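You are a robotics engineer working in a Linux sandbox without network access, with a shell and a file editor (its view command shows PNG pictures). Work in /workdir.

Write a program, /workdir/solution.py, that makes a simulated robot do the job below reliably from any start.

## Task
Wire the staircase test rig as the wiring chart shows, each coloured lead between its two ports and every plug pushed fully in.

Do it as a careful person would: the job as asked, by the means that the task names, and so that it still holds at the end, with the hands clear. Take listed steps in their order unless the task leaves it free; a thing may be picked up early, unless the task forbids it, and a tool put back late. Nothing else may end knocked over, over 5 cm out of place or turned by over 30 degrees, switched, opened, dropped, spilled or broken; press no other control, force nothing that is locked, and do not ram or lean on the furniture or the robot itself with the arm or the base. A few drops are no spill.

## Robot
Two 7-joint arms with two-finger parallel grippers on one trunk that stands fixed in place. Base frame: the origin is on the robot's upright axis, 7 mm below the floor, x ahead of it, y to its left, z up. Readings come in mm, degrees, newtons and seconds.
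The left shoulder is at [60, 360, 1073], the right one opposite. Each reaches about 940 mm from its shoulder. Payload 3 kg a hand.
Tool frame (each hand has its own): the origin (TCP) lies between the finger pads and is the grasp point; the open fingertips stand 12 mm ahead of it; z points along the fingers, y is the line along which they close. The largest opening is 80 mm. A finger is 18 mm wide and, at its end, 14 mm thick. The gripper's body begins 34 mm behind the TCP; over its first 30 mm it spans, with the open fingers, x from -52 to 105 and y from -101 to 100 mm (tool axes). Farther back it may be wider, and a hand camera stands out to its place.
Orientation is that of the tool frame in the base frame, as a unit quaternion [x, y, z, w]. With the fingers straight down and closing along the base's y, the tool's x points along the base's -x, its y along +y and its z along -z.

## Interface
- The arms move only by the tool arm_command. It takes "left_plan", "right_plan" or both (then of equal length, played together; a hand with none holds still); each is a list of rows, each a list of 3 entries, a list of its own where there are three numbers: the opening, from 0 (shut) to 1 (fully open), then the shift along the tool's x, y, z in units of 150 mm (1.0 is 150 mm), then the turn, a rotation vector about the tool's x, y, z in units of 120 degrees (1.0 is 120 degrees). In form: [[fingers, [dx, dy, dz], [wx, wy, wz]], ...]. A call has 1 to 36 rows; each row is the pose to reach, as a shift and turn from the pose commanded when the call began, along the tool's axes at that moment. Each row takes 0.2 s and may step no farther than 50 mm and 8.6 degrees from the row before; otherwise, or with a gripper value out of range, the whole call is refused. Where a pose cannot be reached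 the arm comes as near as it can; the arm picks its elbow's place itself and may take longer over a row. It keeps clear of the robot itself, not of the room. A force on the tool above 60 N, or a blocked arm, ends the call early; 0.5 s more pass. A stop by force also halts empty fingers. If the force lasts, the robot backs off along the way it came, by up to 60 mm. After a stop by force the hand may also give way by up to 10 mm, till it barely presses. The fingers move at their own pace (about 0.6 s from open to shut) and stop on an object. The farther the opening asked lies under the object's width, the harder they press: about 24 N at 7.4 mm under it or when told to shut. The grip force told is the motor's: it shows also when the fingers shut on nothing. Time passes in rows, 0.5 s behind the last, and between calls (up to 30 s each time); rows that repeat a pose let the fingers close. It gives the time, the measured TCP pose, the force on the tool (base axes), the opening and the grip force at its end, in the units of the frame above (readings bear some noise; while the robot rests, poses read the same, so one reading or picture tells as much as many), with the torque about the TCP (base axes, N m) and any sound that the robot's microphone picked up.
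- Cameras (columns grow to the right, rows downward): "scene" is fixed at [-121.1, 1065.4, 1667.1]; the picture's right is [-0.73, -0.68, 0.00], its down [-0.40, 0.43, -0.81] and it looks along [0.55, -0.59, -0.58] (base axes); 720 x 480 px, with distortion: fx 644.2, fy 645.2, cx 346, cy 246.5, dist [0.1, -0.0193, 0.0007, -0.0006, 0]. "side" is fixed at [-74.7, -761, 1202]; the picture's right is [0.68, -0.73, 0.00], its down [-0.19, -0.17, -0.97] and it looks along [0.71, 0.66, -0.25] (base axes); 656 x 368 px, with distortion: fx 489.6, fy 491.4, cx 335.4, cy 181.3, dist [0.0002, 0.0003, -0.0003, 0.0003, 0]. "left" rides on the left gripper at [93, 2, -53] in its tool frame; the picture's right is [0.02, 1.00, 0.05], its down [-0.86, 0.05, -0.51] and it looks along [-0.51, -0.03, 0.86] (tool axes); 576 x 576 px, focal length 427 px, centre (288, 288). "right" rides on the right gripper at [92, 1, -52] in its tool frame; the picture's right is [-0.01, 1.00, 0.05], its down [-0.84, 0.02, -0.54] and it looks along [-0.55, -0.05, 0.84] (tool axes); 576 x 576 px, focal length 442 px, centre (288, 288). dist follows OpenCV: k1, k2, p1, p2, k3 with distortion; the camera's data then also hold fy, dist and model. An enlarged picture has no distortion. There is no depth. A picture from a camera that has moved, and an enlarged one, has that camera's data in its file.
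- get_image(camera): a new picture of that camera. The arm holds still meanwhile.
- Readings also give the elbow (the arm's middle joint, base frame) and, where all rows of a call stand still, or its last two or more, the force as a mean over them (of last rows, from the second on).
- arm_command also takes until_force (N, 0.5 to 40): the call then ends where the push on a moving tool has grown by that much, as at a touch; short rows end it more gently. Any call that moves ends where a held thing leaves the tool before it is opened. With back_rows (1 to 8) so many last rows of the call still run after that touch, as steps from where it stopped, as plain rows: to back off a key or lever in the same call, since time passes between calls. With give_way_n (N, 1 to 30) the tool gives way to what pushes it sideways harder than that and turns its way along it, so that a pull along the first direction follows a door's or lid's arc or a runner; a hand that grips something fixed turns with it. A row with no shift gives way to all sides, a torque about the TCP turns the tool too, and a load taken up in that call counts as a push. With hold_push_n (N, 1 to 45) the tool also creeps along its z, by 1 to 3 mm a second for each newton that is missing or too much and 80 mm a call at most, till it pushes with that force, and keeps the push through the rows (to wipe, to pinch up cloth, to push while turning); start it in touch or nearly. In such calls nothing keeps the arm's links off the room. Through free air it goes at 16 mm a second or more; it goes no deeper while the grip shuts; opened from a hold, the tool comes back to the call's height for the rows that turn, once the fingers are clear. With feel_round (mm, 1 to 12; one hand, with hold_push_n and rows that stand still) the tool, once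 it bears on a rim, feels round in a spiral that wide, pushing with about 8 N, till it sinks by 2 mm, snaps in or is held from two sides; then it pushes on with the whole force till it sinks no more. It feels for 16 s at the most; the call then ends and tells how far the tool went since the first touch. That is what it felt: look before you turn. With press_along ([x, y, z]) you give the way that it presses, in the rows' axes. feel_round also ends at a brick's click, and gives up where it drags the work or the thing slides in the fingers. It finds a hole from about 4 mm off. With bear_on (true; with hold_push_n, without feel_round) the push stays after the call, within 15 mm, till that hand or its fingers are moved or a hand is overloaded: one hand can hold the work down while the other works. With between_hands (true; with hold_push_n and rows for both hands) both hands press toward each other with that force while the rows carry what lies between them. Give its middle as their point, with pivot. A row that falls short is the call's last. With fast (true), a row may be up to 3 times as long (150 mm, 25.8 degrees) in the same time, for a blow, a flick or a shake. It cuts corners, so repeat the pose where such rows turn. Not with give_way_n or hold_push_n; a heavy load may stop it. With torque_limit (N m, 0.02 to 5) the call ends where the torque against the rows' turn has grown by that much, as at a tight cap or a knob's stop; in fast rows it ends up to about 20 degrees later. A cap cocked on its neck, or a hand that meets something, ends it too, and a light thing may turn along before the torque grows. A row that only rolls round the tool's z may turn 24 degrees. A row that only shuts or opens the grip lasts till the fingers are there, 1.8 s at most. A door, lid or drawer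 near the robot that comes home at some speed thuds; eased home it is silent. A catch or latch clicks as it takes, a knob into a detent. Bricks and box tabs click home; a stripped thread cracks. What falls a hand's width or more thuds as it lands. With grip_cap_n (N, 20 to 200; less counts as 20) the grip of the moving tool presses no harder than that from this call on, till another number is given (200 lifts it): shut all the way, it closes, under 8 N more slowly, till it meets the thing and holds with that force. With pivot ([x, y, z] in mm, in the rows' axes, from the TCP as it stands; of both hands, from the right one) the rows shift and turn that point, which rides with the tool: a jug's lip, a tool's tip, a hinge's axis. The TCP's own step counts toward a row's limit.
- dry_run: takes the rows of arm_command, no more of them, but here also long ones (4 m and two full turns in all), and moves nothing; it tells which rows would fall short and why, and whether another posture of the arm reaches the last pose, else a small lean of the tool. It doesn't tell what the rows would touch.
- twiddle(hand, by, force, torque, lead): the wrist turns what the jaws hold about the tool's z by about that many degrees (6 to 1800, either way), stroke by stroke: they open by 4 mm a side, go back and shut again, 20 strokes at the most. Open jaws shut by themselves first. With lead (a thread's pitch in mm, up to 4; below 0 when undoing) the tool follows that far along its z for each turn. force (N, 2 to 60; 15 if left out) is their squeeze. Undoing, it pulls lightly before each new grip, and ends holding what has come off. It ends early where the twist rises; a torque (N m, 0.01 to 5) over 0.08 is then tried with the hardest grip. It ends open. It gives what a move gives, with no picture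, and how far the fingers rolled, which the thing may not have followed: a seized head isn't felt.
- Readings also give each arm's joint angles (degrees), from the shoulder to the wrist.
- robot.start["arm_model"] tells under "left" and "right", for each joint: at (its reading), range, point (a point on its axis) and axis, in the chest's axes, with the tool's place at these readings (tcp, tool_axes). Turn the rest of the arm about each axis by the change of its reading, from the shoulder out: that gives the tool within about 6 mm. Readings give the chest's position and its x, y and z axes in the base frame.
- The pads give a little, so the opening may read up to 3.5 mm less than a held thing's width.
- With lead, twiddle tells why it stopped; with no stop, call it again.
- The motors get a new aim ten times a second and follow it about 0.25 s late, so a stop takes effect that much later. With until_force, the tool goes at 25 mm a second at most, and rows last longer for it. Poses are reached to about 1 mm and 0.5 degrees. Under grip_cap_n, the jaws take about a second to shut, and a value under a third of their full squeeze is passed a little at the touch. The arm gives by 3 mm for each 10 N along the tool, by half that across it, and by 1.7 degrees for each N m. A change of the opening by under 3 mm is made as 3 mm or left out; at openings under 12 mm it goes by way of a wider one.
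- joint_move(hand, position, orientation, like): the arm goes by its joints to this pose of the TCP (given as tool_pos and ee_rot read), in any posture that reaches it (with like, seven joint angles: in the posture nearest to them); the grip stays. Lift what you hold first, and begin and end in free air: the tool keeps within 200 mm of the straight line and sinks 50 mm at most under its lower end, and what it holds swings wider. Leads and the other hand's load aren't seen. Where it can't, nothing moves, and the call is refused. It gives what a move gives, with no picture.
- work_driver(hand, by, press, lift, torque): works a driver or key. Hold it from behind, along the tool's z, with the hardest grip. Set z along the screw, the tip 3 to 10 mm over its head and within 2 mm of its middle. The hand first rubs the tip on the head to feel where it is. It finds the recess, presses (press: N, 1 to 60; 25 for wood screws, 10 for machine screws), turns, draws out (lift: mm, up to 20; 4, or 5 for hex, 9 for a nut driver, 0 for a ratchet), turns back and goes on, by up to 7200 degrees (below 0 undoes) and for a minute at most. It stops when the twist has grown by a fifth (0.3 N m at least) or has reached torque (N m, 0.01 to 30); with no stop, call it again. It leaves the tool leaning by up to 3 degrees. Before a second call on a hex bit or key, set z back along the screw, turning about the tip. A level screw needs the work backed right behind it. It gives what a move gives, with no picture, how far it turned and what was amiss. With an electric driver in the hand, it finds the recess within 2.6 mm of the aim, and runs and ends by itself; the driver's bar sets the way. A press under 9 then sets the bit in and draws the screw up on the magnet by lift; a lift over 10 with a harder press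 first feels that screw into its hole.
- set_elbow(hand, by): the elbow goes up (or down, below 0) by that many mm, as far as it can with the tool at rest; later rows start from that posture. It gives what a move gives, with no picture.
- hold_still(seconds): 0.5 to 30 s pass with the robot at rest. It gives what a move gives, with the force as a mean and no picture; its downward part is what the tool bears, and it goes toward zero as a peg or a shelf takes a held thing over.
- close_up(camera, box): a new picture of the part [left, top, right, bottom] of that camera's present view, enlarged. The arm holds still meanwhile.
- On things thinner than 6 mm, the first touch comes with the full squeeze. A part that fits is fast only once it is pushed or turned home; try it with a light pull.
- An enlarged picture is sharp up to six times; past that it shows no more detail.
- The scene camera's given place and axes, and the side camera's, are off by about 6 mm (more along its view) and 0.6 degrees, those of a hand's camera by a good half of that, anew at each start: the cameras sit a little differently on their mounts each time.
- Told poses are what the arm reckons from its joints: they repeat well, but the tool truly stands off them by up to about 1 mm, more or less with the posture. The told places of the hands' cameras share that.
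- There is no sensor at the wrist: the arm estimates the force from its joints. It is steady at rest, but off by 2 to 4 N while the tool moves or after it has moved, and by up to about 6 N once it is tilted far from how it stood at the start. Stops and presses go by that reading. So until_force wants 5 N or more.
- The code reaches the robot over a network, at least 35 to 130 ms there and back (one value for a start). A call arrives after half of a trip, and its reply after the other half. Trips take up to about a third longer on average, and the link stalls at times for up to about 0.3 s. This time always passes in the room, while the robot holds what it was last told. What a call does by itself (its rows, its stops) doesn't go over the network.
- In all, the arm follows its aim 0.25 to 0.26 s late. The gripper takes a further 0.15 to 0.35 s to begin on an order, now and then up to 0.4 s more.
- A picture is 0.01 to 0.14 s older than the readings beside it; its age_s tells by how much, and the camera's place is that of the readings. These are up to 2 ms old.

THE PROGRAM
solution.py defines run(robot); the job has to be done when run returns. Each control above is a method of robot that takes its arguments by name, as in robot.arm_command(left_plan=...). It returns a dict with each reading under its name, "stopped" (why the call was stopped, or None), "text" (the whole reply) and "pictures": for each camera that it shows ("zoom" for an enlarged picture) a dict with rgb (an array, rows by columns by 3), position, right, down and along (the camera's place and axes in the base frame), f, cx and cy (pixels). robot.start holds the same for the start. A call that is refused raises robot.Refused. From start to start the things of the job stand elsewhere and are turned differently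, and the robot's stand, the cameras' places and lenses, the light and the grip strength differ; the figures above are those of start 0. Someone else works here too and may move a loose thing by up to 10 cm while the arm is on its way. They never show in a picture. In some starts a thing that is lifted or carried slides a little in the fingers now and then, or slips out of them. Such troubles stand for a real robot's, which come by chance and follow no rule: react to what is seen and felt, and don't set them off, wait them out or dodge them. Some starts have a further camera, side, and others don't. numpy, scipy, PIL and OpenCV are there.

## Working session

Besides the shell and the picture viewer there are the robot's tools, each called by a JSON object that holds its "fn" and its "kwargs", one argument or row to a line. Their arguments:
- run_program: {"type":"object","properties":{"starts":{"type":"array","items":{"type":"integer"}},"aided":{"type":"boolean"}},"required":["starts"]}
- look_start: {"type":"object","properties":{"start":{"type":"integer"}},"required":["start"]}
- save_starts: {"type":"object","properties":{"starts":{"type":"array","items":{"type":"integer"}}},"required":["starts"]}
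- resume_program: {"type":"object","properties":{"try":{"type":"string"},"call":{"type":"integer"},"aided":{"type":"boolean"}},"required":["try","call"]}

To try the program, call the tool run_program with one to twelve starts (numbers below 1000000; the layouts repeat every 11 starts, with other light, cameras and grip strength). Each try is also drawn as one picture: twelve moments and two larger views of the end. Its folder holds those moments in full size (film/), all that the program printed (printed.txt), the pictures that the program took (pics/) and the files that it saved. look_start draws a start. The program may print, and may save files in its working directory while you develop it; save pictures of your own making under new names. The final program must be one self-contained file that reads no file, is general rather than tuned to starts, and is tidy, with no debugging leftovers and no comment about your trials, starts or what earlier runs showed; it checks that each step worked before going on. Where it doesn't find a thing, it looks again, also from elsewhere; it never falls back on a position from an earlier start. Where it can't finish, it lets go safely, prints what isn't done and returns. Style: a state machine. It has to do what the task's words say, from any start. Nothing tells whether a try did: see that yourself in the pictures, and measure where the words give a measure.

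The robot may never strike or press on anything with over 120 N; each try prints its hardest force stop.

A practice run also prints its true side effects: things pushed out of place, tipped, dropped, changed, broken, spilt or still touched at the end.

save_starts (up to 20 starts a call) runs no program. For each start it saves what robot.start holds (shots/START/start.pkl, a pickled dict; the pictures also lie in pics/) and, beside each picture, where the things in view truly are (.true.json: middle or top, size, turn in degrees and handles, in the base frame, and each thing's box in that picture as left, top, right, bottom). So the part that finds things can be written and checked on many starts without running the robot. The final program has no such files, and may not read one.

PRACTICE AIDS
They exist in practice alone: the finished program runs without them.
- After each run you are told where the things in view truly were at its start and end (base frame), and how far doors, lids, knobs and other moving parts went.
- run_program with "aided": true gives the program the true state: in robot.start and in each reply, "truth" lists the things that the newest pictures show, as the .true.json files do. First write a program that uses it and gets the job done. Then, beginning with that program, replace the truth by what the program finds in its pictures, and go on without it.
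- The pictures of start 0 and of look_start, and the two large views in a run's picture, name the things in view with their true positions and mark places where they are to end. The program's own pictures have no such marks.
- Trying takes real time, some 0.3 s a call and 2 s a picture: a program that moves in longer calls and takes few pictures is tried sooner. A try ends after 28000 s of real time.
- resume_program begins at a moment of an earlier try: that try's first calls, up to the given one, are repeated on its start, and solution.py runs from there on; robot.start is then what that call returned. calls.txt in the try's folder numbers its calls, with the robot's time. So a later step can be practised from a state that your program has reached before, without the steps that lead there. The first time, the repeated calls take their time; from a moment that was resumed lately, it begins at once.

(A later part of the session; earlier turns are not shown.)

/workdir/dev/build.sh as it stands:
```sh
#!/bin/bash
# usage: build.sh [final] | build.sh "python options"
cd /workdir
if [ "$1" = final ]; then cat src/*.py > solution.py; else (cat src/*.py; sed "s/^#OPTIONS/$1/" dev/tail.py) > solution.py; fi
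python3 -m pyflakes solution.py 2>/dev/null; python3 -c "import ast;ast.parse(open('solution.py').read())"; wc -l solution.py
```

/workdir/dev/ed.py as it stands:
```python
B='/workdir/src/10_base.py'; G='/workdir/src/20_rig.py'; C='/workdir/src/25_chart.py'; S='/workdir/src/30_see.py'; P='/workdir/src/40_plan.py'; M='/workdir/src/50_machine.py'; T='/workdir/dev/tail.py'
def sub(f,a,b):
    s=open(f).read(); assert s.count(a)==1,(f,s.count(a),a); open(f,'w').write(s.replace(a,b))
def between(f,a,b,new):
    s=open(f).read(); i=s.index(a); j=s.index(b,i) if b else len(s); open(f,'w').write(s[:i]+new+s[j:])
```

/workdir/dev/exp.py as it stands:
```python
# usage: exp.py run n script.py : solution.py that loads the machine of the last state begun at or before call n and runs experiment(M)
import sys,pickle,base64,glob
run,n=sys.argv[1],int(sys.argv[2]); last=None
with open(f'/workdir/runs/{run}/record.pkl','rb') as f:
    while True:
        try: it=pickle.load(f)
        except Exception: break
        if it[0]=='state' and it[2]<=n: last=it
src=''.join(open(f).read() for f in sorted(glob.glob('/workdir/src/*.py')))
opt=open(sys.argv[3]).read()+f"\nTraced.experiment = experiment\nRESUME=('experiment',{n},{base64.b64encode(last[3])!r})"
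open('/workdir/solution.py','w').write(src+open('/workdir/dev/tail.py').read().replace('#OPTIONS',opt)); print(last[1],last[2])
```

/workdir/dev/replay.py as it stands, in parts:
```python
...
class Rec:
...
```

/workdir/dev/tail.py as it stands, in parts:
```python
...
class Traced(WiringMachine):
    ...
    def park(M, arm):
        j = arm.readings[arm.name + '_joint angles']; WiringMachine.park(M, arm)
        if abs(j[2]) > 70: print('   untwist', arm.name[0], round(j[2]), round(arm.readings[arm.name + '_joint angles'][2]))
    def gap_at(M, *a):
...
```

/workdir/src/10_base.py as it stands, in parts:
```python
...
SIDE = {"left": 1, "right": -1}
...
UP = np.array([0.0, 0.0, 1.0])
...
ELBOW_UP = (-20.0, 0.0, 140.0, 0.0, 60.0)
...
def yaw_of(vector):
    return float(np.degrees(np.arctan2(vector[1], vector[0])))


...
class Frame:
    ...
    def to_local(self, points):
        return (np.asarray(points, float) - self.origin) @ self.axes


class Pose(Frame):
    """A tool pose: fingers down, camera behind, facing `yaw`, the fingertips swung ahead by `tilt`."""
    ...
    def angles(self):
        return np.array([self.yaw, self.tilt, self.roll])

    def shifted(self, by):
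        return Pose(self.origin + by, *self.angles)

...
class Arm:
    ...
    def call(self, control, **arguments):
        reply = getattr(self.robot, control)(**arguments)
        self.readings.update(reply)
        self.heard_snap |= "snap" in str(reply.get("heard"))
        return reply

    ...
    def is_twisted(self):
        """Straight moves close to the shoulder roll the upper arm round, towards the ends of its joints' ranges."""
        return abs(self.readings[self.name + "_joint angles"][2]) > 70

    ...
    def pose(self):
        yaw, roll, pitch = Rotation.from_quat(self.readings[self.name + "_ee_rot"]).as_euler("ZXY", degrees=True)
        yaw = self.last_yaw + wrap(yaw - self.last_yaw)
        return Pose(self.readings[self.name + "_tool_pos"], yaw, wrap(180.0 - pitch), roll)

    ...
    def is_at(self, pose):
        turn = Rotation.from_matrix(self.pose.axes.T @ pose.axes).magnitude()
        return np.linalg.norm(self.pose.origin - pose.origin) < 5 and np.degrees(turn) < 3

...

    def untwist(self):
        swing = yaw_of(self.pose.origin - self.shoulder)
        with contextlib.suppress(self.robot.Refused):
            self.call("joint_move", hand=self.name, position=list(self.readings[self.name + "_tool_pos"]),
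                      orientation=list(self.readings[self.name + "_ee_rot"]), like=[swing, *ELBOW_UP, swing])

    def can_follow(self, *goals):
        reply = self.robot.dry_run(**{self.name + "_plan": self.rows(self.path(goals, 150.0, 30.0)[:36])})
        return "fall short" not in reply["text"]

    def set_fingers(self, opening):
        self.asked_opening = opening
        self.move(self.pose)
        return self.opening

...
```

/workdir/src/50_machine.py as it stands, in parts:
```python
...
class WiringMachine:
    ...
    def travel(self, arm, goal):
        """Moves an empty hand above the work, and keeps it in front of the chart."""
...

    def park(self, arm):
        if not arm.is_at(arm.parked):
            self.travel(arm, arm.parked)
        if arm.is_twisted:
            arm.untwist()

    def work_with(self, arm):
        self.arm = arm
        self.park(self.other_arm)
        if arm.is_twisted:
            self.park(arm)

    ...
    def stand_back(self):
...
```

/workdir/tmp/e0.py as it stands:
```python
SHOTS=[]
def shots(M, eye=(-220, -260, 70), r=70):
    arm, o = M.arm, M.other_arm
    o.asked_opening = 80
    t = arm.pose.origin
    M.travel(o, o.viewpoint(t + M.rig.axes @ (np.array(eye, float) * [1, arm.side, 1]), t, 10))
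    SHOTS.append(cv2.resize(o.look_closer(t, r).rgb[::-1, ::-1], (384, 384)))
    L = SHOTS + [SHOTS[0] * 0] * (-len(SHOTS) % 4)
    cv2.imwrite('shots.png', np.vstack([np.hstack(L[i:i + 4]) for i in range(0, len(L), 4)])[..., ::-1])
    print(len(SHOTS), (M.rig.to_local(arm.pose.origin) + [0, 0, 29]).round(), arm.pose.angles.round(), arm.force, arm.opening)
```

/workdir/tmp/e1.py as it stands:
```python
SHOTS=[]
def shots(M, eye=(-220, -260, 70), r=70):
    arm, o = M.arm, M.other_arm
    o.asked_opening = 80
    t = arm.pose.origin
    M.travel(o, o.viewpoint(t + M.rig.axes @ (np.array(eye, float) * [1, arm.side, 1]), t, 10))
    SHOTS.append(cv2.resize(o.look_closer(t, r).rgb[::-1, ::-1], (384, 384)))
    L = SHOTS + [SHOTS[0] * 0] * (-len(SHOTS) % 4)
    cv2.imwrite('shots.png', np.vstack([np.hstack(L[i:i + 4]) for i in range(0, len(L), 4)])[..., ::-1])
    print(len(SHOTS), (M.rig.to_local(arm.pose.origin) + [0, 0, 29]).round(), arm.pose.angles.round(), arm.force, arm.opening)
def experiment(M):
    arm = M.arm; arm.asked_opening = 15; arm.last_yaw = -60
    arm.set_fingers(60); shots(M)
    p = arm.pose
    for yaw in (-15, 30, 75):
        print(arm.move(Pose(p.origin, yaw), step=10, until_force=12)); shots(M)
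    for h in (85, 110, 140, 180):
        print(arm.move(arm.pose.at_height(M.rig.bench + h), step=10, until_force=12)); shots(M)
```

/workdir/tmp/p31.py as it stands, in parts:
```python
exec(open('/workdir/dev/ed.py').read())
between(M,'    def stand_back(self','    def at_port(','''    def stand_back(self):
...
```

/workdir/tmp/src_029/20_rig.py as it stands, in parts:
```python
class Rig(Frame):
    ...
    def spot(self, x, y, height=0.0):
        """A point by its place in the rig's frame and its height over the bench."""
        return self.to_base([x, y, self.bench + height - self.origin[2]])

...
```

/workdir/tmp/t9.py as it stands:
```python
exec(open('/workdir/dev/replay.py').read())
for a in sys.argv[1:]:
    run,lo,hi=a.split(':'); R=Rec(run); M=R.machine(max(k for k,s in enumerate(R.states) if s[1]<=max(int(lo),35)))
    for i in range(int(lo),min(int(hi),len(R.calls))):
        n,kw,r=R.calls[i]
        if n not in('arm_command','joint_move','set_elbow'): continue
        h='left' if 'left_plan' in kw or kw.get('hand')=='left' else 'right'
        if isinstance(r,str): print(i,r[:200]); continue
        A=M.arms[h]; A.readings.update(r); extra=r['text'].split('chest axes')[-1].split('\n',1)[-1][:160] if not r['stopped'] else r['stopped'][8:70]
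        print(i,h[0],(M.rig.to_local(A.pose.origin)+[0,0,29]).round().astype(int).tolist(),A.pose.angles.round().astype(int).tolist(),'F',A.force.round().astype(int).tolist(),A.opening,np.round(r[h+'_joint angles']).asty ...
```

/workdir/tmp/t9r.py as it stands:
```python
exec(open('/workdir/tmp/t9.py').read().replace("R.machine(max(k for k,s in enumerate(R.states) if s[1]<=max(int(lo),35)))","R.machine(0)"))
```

```bash
cd /workdir && python3 tmp/t9r.py 033_start79:0:14 | cut -c1-150; echo; python3 tmp/t9r.py 033_start79:102:126 | cut -c1-230
```

```text
0 l [-80, 375, 30] [-60, 25, 0] F [1, -5, 1] 0.0 [-24, 48, 33, 116, -11, 9, -53] in row 24 (left hand): the force on the tool changed by as muc
1 l [-84, 346, 31] [-60, 25, 0] F [1, -1, 0] 0.0 [-20, 47, 32, 117, -10, 8, -50] 
2 l [-84, 346, 30] [-60, 25, 0] F [1, -2, 0] 15.1 [-20, 47, 32, 117, -10, 8, -50] 
3 l [-85, 346, 57] [-60, 25, 0] F [3, -1, -1] 15.1 [-22, 44, 34, 119, -10, 10, -50] 
4 l [-85, 346, 57] [-60, 25, 0] F [3, -1, 0] 0.0 [-22, 44, 34, 119, -9, 10, -50] 
5 l [-85, 346, 57] [-60, 25, 0] F [3, -1, 0] 79.9 [-22, 44, 34, 119, -9, 10, -50] 
6 l [-84, 347, 130] [-60, 25, 0] F [1, 0, 1] 79.9 [-28, 35, 41, 121, -6, 16, -50] 
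7 l [-84, 346, 239] [-60, 25, 0] F [1, -1, -1] 79.9 [-38, 23, 52, 120, 2, 28, -52] 
8 r [-221, -340, 311] [0, 0, 0] F [0, -2, 1] 79.9 [31, -33, -44, 145, -25, 62, 5] 
9 l [-331, 587, 310] [-2, 0, 0] F [2, 0, 0] 79.9 [-58, -30, 41, 145, 22, 60, -34] 
10 l [-338, 593, 311] [0, 0, 0] F [2, 1, -1] 79.9 [-58, -31, 40, 146, 22, 61, -33] 
11 l [-147, 86, 283] [-7, -16, 0] F [2, 0, -1] 79.9 [-108, -44, 127, 75, 38, 93, 12] 
13 l [-338, 594, 313] [0, 0, 0] F [3, -1, 0] 79.9 [-57, -30, 39, 145, 21, 61, -33] 

103 r [-65, -216, 21] [47, 25, 0] F [0, -2, 0] 17.6 [-20, 36, 21, 126, 60, 8, -109] 
104 r [-66, -217, 15] [47, 25, 0] F [0, -1, -2] 17.6 [-20, 37, 22, 125, 60, 7, -110] in row 7 (right hand): the force on the tool changed by as muc
105 r [-66, -216, 15] [47, 25, 0] F [-1, -2, -1] 17.6 [-20, 37, 22, 125, 60, 7, -110] 
106 r [-66, -217, 15] [46, 25, 0] F [0, -2, -1] 2.2 [-20, 37, 22, 125, 60, 7, -110] 
107 r [-53, -328, 50] [-47, 25, 0] F [-1, -2, 0] 2.2 [-12, 44, 16, 106, 112, -31, -74] 
108 r [-53, -329, 50] [-47, 25, 0] F [0, -2, -1] 22.0 [-13, 44, 17, 106, 112, -31, -74] 
109 r [-53, -328, 57] [-48, 25, 0] F [-1, -2, -1] 22.0 [-12, 43, 16, 105, 114, -31, -77] 
110 r [-53, -328, 57] [-48, 25, 0] F [-1, -2, -1] 0.0 [-12, 43, 16, 105, 114, -31, -77] 
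111 r [-53, -328, 57] [-48, 25, 0] F [-1, -2, 0] 79.9 [-12, 43, 16, 105, 114, -31, -77] 
112 r [-53, -329, 130] [-48, 25, 0] F [1, -1, 0] 79.9 [-7, 35, 7, 102, 137, -33, -100] 
113 r [-53, -329, 130] [-48, 25, 0] F [1, -1, 0] 79.9 [-7, 35, 7, 102, 137, -33, -100] 
114 r [-54, -329, 173] [-47, 25, 0] F [1, 0, 0] 79.9 [8, 32, -15, 99, 163, -33, -123] 
115 r [-78, -331, 190] [-41, 22, 1] F [0, 0, -1] 79.9 [1, 25, -9, 104, 165, -32, -134] 
116 r [-86, -332, 194] [-39, 22, 1] F [1, 0, -1] 79.9 [-1, 24, -7, 106, 165, -32, -136] 
117 r [-86, -331, 194] [-39, 22, 1] F [1, 0, -1] 79.9 [-1, 24, -7, 106, 165, -32, -136] 
118 r [-88, -332, 203] [-39, 22, 1] F [1, 0, 0] 79.9 [-1, 22, -7, 107, 164, -33, -136] 
119 r [-96, -332, 206] [-37, 21, 1] F [0, -1, 0] 79.9 [-5, 21, -3, 108, 165, -33, -139] 
120 r [-101, -333, 209] [-35, 21, 1] F [0, -1, 0] 79.9 [-6, 19, -1, 110, 165, -32, -141] 
121 r [-101, -332, 209] [-35, 21, 1] F [0, -1, -1] 79.9 [-6, 19, -1, 110, 165, -32, -141] 
122 r [-101, -333, 216] [-35, 21, 1] F [0, 0, 0] 79.9 [-7, 19, -1, 109, 165, -33, -141] 
123 r [-105, -333, 217] [-34, 21, 1] F [-1, 0, 0] 79.9 [-8, 18, 0, 110, 165, -33, -142] 
124 r [-110, -333, 219] [-33, 21, 2] F [-2, 0, 1] 79.9 [-13, 17, 5, 111, 165, -33, -144] 
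125 r [-110, -333, 219] [-33, 21, 2] F [-1, 0, 0] 79.9 [-13, 17, 5, 111, 165, -33, -144] 
```

View /workdir/runs/033_start79/film.png

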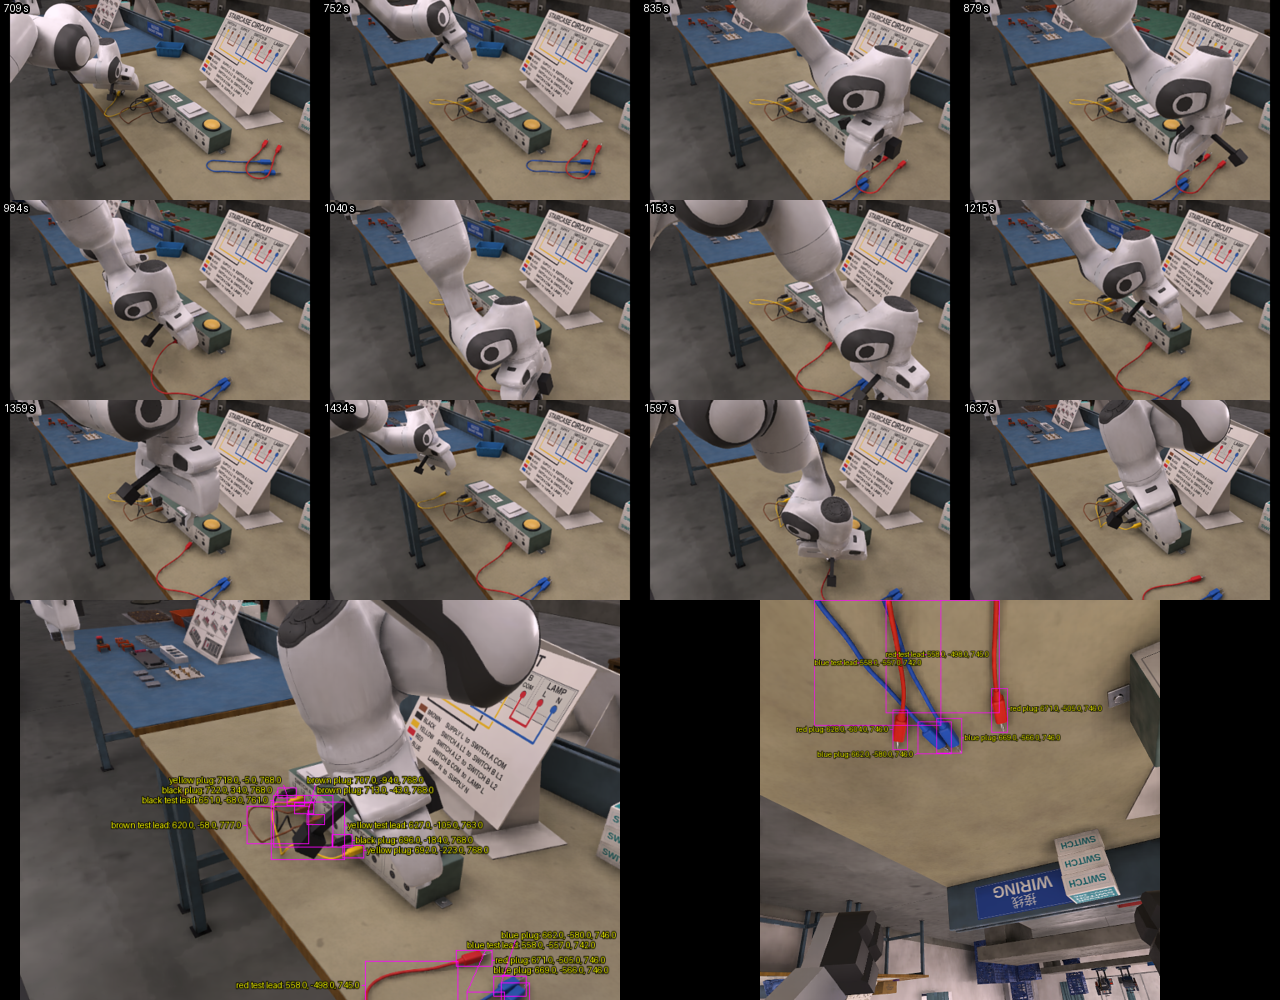

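```bash
cd /workdir && cat > tmp/t21.py <<'EOF'
exec(open('/workdir/dev/replay.py').read())
for run in sys.argv[1:]:
    R=Rec(run); o=[]
    for h in SIDE:
        J=np.array([r[h+'_joint angles'] for n,kw,r in R.calls if n=='arm_command' and not isinstance(r,str) and h+'_joint angles' in r])
        o.append(f"{h[0]} |j1|{abs(J[:,0]).max():.0f} |j3|{abs(J[:,2]).max():.0f} |j5|{abs(J[:,4]).max():.0f} j6>{J[:,5].min():.0f} |j7|{abs(J[:,6]).max():.0f}")
    print(run[4:],'   '.join(o))
import pickle,glob
s=pickle.load(open(sorted(glob.glob('/workdir/shots/*/start.pkl'))[0],'rb'))['arm_model']['left']
print([j['range'] for j in (s['joints'] if isinstance(s,dict) else s)])
EOF
python3 tmp/t21.py $(ls runs | grep -E '^(024|029)')
```

```text
start55 l |j1|147 |j3|150 |j5|94 j6>-4 |j7|126   r |j1|48 |j3|41 |j5|52 j6>9 |j7|108
start56 l |j1|78 |j3|68 |j5|66 j6>12 |j7|200   r |j1|142 |j3|131 |j5|72 j6>-0 |j7|137
start57 l |j1|61 |j3|47 |j5|65 j6>6 |j7|114   r |j1|119 |j3|119 |j5|78 j6>-2 |j7|158
start58 l |j1|55 |j3|37 |j5|47 j6>1 |j7|136   r |j1|66 |j3|51 |j5|42 j6>-2 |j7|157
start59 l |j1|48 |j3|41 |j5|59 j6>6 |j7|138   r |j1|122 |j3|140 |j5|76 j6>-4 |j7|128
start60 l |j1|143 |j3|136 |j5|63 j6>4 |j7|108   r |j1|147 |j3|143 |j5|92 j6>-6 |j7|152
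start61 l |j1|52 |j3|41 |j5|62 j6>-1 |j7|135   r |j1|52 |j3|39 |j5|47 j6>-2 |j7|126
start62 l |j1|75 |j3|62 |j5|70 j6>1 |j7|195   r |j1|128 |j3|123 |j5|73 j6>-3 |j7|163
start63 l |j1|141 |j3|128 |j5|68 j6>1 |j7|154   r |j1|75 |j3|59 |j5|59 j6>-4 |j7|129
start64 l |j1|54 |j3|44 |j5|64 j6>3 |j7|109   r |j1|53 |j3|40 |j5|47 j6>5 |j7|138
start65 l |j1|59 |j3|52 |j5|63 j6>-5 |j7|135   r |j1|52 |j3|38 |j5|50 j6>4 |j7|153
start68 l |j1|145 |j3|133 |j5|65 j6>13 |j7|127   r |j1|140 |j3|147 |j5|88 j6>1 |j7|114
start70 l |j1|143 |j3|124 |j5|70 j6>10 |j7|173   r |j1|58 |j3|59 |j5|56 j6>-4 |j7|142
start71 l |j1|151 |j3|130 |j5|66 j6>4 |j7|104   r |j1|130 |j3|139 |j5|90 j6>-5 |j7|97
start72 l |j1|57 |j3|48 |j5|66 j6>-1 |j7|132   r |j1|54 |j3|54 |j5|55 j6>-1 |j7|129
start73 l |j1|54 |j3|38 |j5|62 j6>-1 |j7|113   r |j1|52 |j3|53 |j5|60 j6>-2 |j7|173
start74 l |j1|64 |j3|44 |j5|74 j6>5 |j7|154   r |j1|57 |j3|58 |j5|56 j6>-4 |j7|156
start75 l |j1|143 |j3|131 |j5|62 j6>4 |j7|103   r |j1|52 |j3|40 |j5|48 j6>3 |j7|116
start76 l |j1|66 |j3|56 |j5|66 j6>-5 |j7|142   r |j1|52 |j3|38 |j5|48 j6>4 |j7|154
start77 l |j1|121 |j3|139 |j5|76 j6>-9 |j7|162   r |j1|46 |j3|49 |j5|61 j6>3 |j7|106
start78 l |j1|61 |j3|55 |j5|70 j6>8 |j7|116   r |j1|68 |j3|80 |j5|74 j6>-0 |j7|178
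start79 l |j1|134 |j3|142 |j5|45 j6>3 |j7|158   r |j1|121 |j3|122 |j5|81 j6>-13 |j7|163
start80 l |j1|56 |j3|38 |j5|57 j6>0 |j7|143   r |j1|63 |j3|57 |j5|58 j6>3 |j7|119
start83 l |j1|52 |j3|40 |j5|57 j6>-1 |j7|131   r |j1|57 |j3|55 |j5|63 j6>-2 |j7|130Traceback (most recent call last):
  File "/workdir/tmp/t21.py", line 10, in <module>
    print([j['range'] for j in (s['joints'] if isinstance(s,dict) else s)])
                                ~^^^^^^^^^^
KeyError: 'joints'
```

```bash
cd /workdir && cat > tmp/p32.py <<'EOF'
exec(open('/workdir/dev/ed.py').read())
between(B,'    def untwist(self','    def can_follow','''    def untwist(self):
        """Goes by the joints to the parking place, with the elbow up."""
        swing = yaw_of(self.parked.origin - self.shoulder)
        self.last_yaw = self.parked.yaw
        with contextlib.suppress(self.robot.Refused):
            self.call("joint_move", hand=self.name, position=self.parked.origin.tolist(),
                      orientation=Rotation.from_matrix(self.parked.axes).as_quat().tolist(), like=[swing, *ELBOW_UP, swing])

''')
sub(B,'''        """Straight moves close to the shoulder roll the upper arm round, towards the ends of its joints' ranges."""
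        return abs(self.readings[self.name + "_joint angles"][2]) > 70''','''        """Straight moves can roll the upper arm and the forearm round, towards the ends of their ranges."""
        _, _, upper_arm, _, forearm, _, _ = self.readings[self.name + "_joint angles"]
        return abs(upper_arm) > 70 or abs(forearm) > 100''')
between(M,'    def park(self','    def work_with','''    def park(self, arm):
        try:
            if not arm.is_at(arm.parked):
                self.travel(arm, arm.parked)
        except Trouble:
            if arm.readings["stopped"] or not arm.is_twisted:
                raise
        if arm.is_twisted:
            arm.untwist()

''')
EOF
python3 tmp/p32.py
(cat tmp/e0.py; cat <<'EOF'
def experiment(M):
    arm = M.arms['right']; M.work_with(arm)
    def J(t): print(t, (M.rig.to_local(arm.pose.origin) + [0, 0, 29]).round(), arm.pose.angles.round(), np.round(arm.readings['right_joint angles']), arm.readings['clock'])
    p = Pose(M.rig.spot(-53, -329, 140), -48, 25)
    M.travel(arm, p.shifted(60 * UP)); J('a')
    arm.call('joint_move', hand='right', position=p.origin.tolist(), orientation=Rotation.from_matrix(p.axes).as_quat().tolist(), like=[-7, 35, 7, 102, 137, -33, -100]); J('b')
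    M.stand_back(); J('c')
EOF
) > tmp/e1.py; python3 dev/exp.py 029_start79 45 tmp/e1.py
```

```text
approach 45
```

{"fn": "resume_program", "kwargs": {
  "try": "029_start79",
  "call": 45
}}

```text
start 79: the program ran to its end; ended at 87 s after 8 calls; force stops 0; side effects: none; picture: runs/034_start79/film.png
truly, at the start (base frame, mm): brown test lead middle [666.0, 187.0, 742.0]; brown plug middle [764.0, 132.0, 746.0], turned -130.0 degrees; brown plug middle [735.0, 99.0, 746.0], turned -130.0 degrees; black test lead middle [707.0, 366.0, 742.0]; black plug middle [815.0, 337.0, 746.0], turned -116.0 degrees; black plug middle [795.0, 298.0, 746.0], turned -116.0 degrees; yellow test lead middle [803.0, 214.0, 742.0]; yellow plug middle [911.0, 185.0, 746.0], turned -117.0 degrees; yellow plug middle [891.0, 145.0, 746.0], turned -117.0 degrees; red test lead middle [777.0, -513.0, 748.0]; red plug middle [875.0, -464.0, 746.0], turned -75.0 degrees; red plug middle [887.0, -507.0, 746.0], turned -75.0 degrees; blue test lead middle [701.0, -462.0, 742.0]; blue plug middle [797.0, -519.0, 746.0], turned -132.0 degrees; blue plug middle [768.0, -552.0, 746.0], turned -132.0 degrees; right test rig rocker middle [751.0, -230.0, 819.0], turned to -6.0 degrees (shut -6.0, open 6.0)
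truly, at the end (base frame, mm): brown test lead middle [666.0, 187.0, 742.0]; brown plug middle [764.0, 132.0, 746.0], turned -130.0 degrees; brown plug middle [735.0, 99.0, 746.0], turned -130.0 degrees; black test lead middle [707.0, 366.0, 742.0]; black plug middle [815.0, 337.0, 746.0], turned -116.0 degrees; black plug middle [795.0, 298.0, 746.0], turned -116.0 degrees; yellow test lead middle [803.0, 214.0, 742.0]; yellow plug middle [911.0, 185.0, 746.0], turned -117.0 degrees; yellow plug middle [891.0, 145.0, 746.0], turned -117.0 degrees; red test lead middle [777.0, -513.0, 748.0]; red plug middle [875.0, -464.0, 746.0], turned -75.0 degrees; red plug middle [887.0, -507.0, 746.0], turned -75.0 degrees; blue test lead middle [701.0, -462.0, 742.0]; blue plug middle [797.0, -519.0, 746.0], turned -132.0 degrees; blue plug middle [768.0, -552.0, 746.0], turned -132.0 degrees; right test rig rocker middle [751.0, -230.0, 819.0], turned to -6.0 degrees (shut -6.0, open 6.0)
truly, parts that move: right test rig rocker turns from -6 (shut) to 6 (open) degrees: -6 at the start, -6 to -6 on the way, -6 at the end; left test rig rocker turns from -6 (shut) to 6 (open) degrees: -6 at the start, -6 to -6 on the way, -6 at the end
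```

```bash
cd /workdir && head -c 1200 runs/034_start79/printed.txt | tr -s ' '
```

```text
[45 65s] experiment 
a [ -54. -331. 199.] [-48. 25. -0.] [ 8. 10. -20. 134. -35. 20. 68.] 70.2
b [ -53. -330. 140.] [-48. 25. -0.] [ -4. 34. 3. 101. 142. -33. -103.] 75.3
c [-221. -339. 311.] [0. 0. 0.] [-21. -24. 5. 146. 2. 57. -18.] 86.6
real 13
 
```

```bash
cd /workdir && (cat tmp/e0.py; cat <<'EOF'
def experiment(M):
    arm = M.arm; arm.last_yaw = 21; arm.set_fingers(0.0); print(arm.opening)
    return M.recover
DEV_CLOCK=640
EOF
) > tmp/e1.py; python3 dev/exp.py 029_start79 196 tmp/e1.py
```

```text
drag 191
```

{"fn": "resume_program", "kwargs": {
  "try": "029_start79",
  "call": 196
}}

```text
start 79: the program ran to its end; ended at 641 s after 85 calls; force stops 0; side effects: none; picture: runs/035_start79/film.png
truly, at the start (base frame, mm): brown test lead middle [666.0, 187.0, 742.0]; brown plug middle [764.0, 132.0, 746.0], turned -130.0 degrees; brown plug middle [735.0, 99.0, 746.0], turned -130.0 degrees; black test lead middle [707.0, 366.0, 742.0]; black plug middle [815.0, 337.0, 746.0], turned -116.0 degrees; black plug middle [795.0, 298.0, 746.0], turned -116.0 degrees; yellow test lead middle [803.0, 214.0, 742.0]; yellow plug middle [911.0, 185.0, 746.0], turned -117.0 degrees; yellow plug middle [891.0, 145.0, 746.0], turned -117.0 degrees; red test lead middle [777.0, -513.0, 748.0]; red plug middle [875.0, -464.0, 746.0], turned -75.0 degrees; red plug middle [887.0, -507.0, 746.0], turned -75.0 degrees; blue test lead middle [701.0, -462.0, 742.0]; blue plug middle [797.0, -519.0, 746.0], turned -132.0 degrees; blue plug middle [768.0, -552.0, 746.0], turned -132.0 degrees; right test rig rocker middle [751.0, -230.0, 819.0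], turned to -6.0 degrees (shut -6.0, open 6.0)
truly, at the end (base frame, mm): brown test lead middle [603.0, 50.0, 755.0]; brown plug middle [713.0, -42.0, 768.0], turned -98.0 degrees; brown plug middle [578.0, -1.0, 748.0], turned -157.0 degrees; black test lead middle [643.0, -52.0, 767.0]; black plug middle [696.0, -184.0, 768.0], turned -98.0 degrees; black plug middle [723.0, 34.0, 768.0], turned -96.0 degrees; yellow test lead middle [690.0, 271.0, 742.0]; yellow plug middle [804.0, 251.0, 746.0], turned -118.0 degrees; yellow plug middle [767.0, 189.0, 746.0], turned -116.0 degrees; red test lead middle [777.0, -513.0, 748.0]; red plug middle [875.0, -464.0, 746.0], turned -75.0 degrees; red plug middle [887.0, -507.0, 746.0], turned -75.0 degrees; blue test lead middle [701.0, -462.0, 742.0]; blue plug middle [797.0, -519.0, 746.0], turned -132.0 degrees; blue plug middle [768.0, -552.0, 746.0], turned -132.0 degrees; left test rig rocker middle [778.0, -12.0, 819.0], turned to -6.0 degrees (shut -6.0, open 6.0)
truly, parts that move: right test rig rocker turns from -6 (shut) to 6 (open) degrees: -6 at the start, -6 to -6 on the way, -6 at the end; left test rig rocker turns from -6 (shut) to 6 (open) degrees: -6 at the start, -6 to -6 on the way, -6 at the end
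```

```bash
cd /workdir && python3 dev/log.py 035_start79;  python3 tmp/t9r.py 035_start79:0:24 | cut -c1-60
```

```text
== 035_start79  experiment@196  1.4; 213G brown cR [-105 24] [29 25] o18 -> [-145 331] 29 TROUBLE grip: the fingers closed to 0.0 mm | None; 233G brown cR [-115 19] [31 0] o18 -> [-138 319] 31; 261G yellow cL [-23 408] [-114 0] o18 -> [-135 450] -115 DEV STOP real 204
0 r [-120, -47, 56] [21, 0, 0] F [1, -1, 0] 1.4 [39, 30, -20
1 r [-120, -48, 56] [21, 0, 0] F [0, -1, 0] 14.8 [39, 30, -2
2 r [-120, -48, 56] [21, 0, 0] F [1, 0, 0] 1.4 [39, 30, -20,
3 r [-120, -47, 57] [21, 0, 0] F [0, -2, 0] 49.7 [39, 30, -2
4 r [-120, -48, 56] [71, 0, 0] F [0, -2, 2] 49.7 [28, 29, -1
5 r [-120, -47, 57] [21, 0, 0] F [0, -2, 2] 49.7 [39, 30, -1
6 r [-120, -47, 57] [-29, 0, 0] F [0, -2, -1] 49.7 [49, 33, 
7 r [-120, -48, 57] [22, 0, 0] F [0, -2, 0] 49.7 [39, 30, -1
8 r [-120, -48, 57] [22, 0, 0] F [0, -2, 1] 0.0 [39, 30, -19
9 r [-120, -48, 57] [22, 0, 0] F [0, -3, 0] 79.9 [39, 30, -1
10 r [-121, -48, 130] [22, 0, 0] F [1, -2, 0] 79.9 [44, 21, 
11 r [-120, -48, 240] [22, 0, 0] F [0, -3, 0] 79.9 [46, 8, -
12 r [-222, -339, 310] [0, 0, 0] F [1, -2, 0] 79.9 [25, -30,
13 r [-148, -84, 293] [-7, -15, 0] F [1, -3, 1] 79.9 [39, 5,
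15 r [-94, -395, 359] [-7, -12, 0] F [1, -3, 1] 79.9 [25, 7,
17 r [-104, 25, 128] [27, 25, 0] F [1, -2, 0] 79.9 [32, 23, 
19 r [-105, 24, 129] [29, 25, 0] F [-1, -1, 0] 18.0 [29, 23,
21 r [-105, 24, 20] [29, 25, 0] F [-1, 1, 1] 18.0 [14, 40, 1
22 r [-105, 25, 16] [29, 25, 0] F [-1, -1, -1] 18.0 [15, 41,
23 r [-104, 24, 16] [29, 25, 0] F [-1, -1, 0] 18.0 [15, 41, 
```

```bash
cd /workdir && sed -i 's/if abs(j\[2\]) > 70: print/if abs(j[2]) > 70 or abs(j[4]) > 100: print/' dev/tail.py && dev/build.sh "DEV_CLOCK=2600; DEV_TROUBLES=12" && rm -rf tmp/src_036 && cp -r src tmp/src_036
```

```text
1719 solution.py
```

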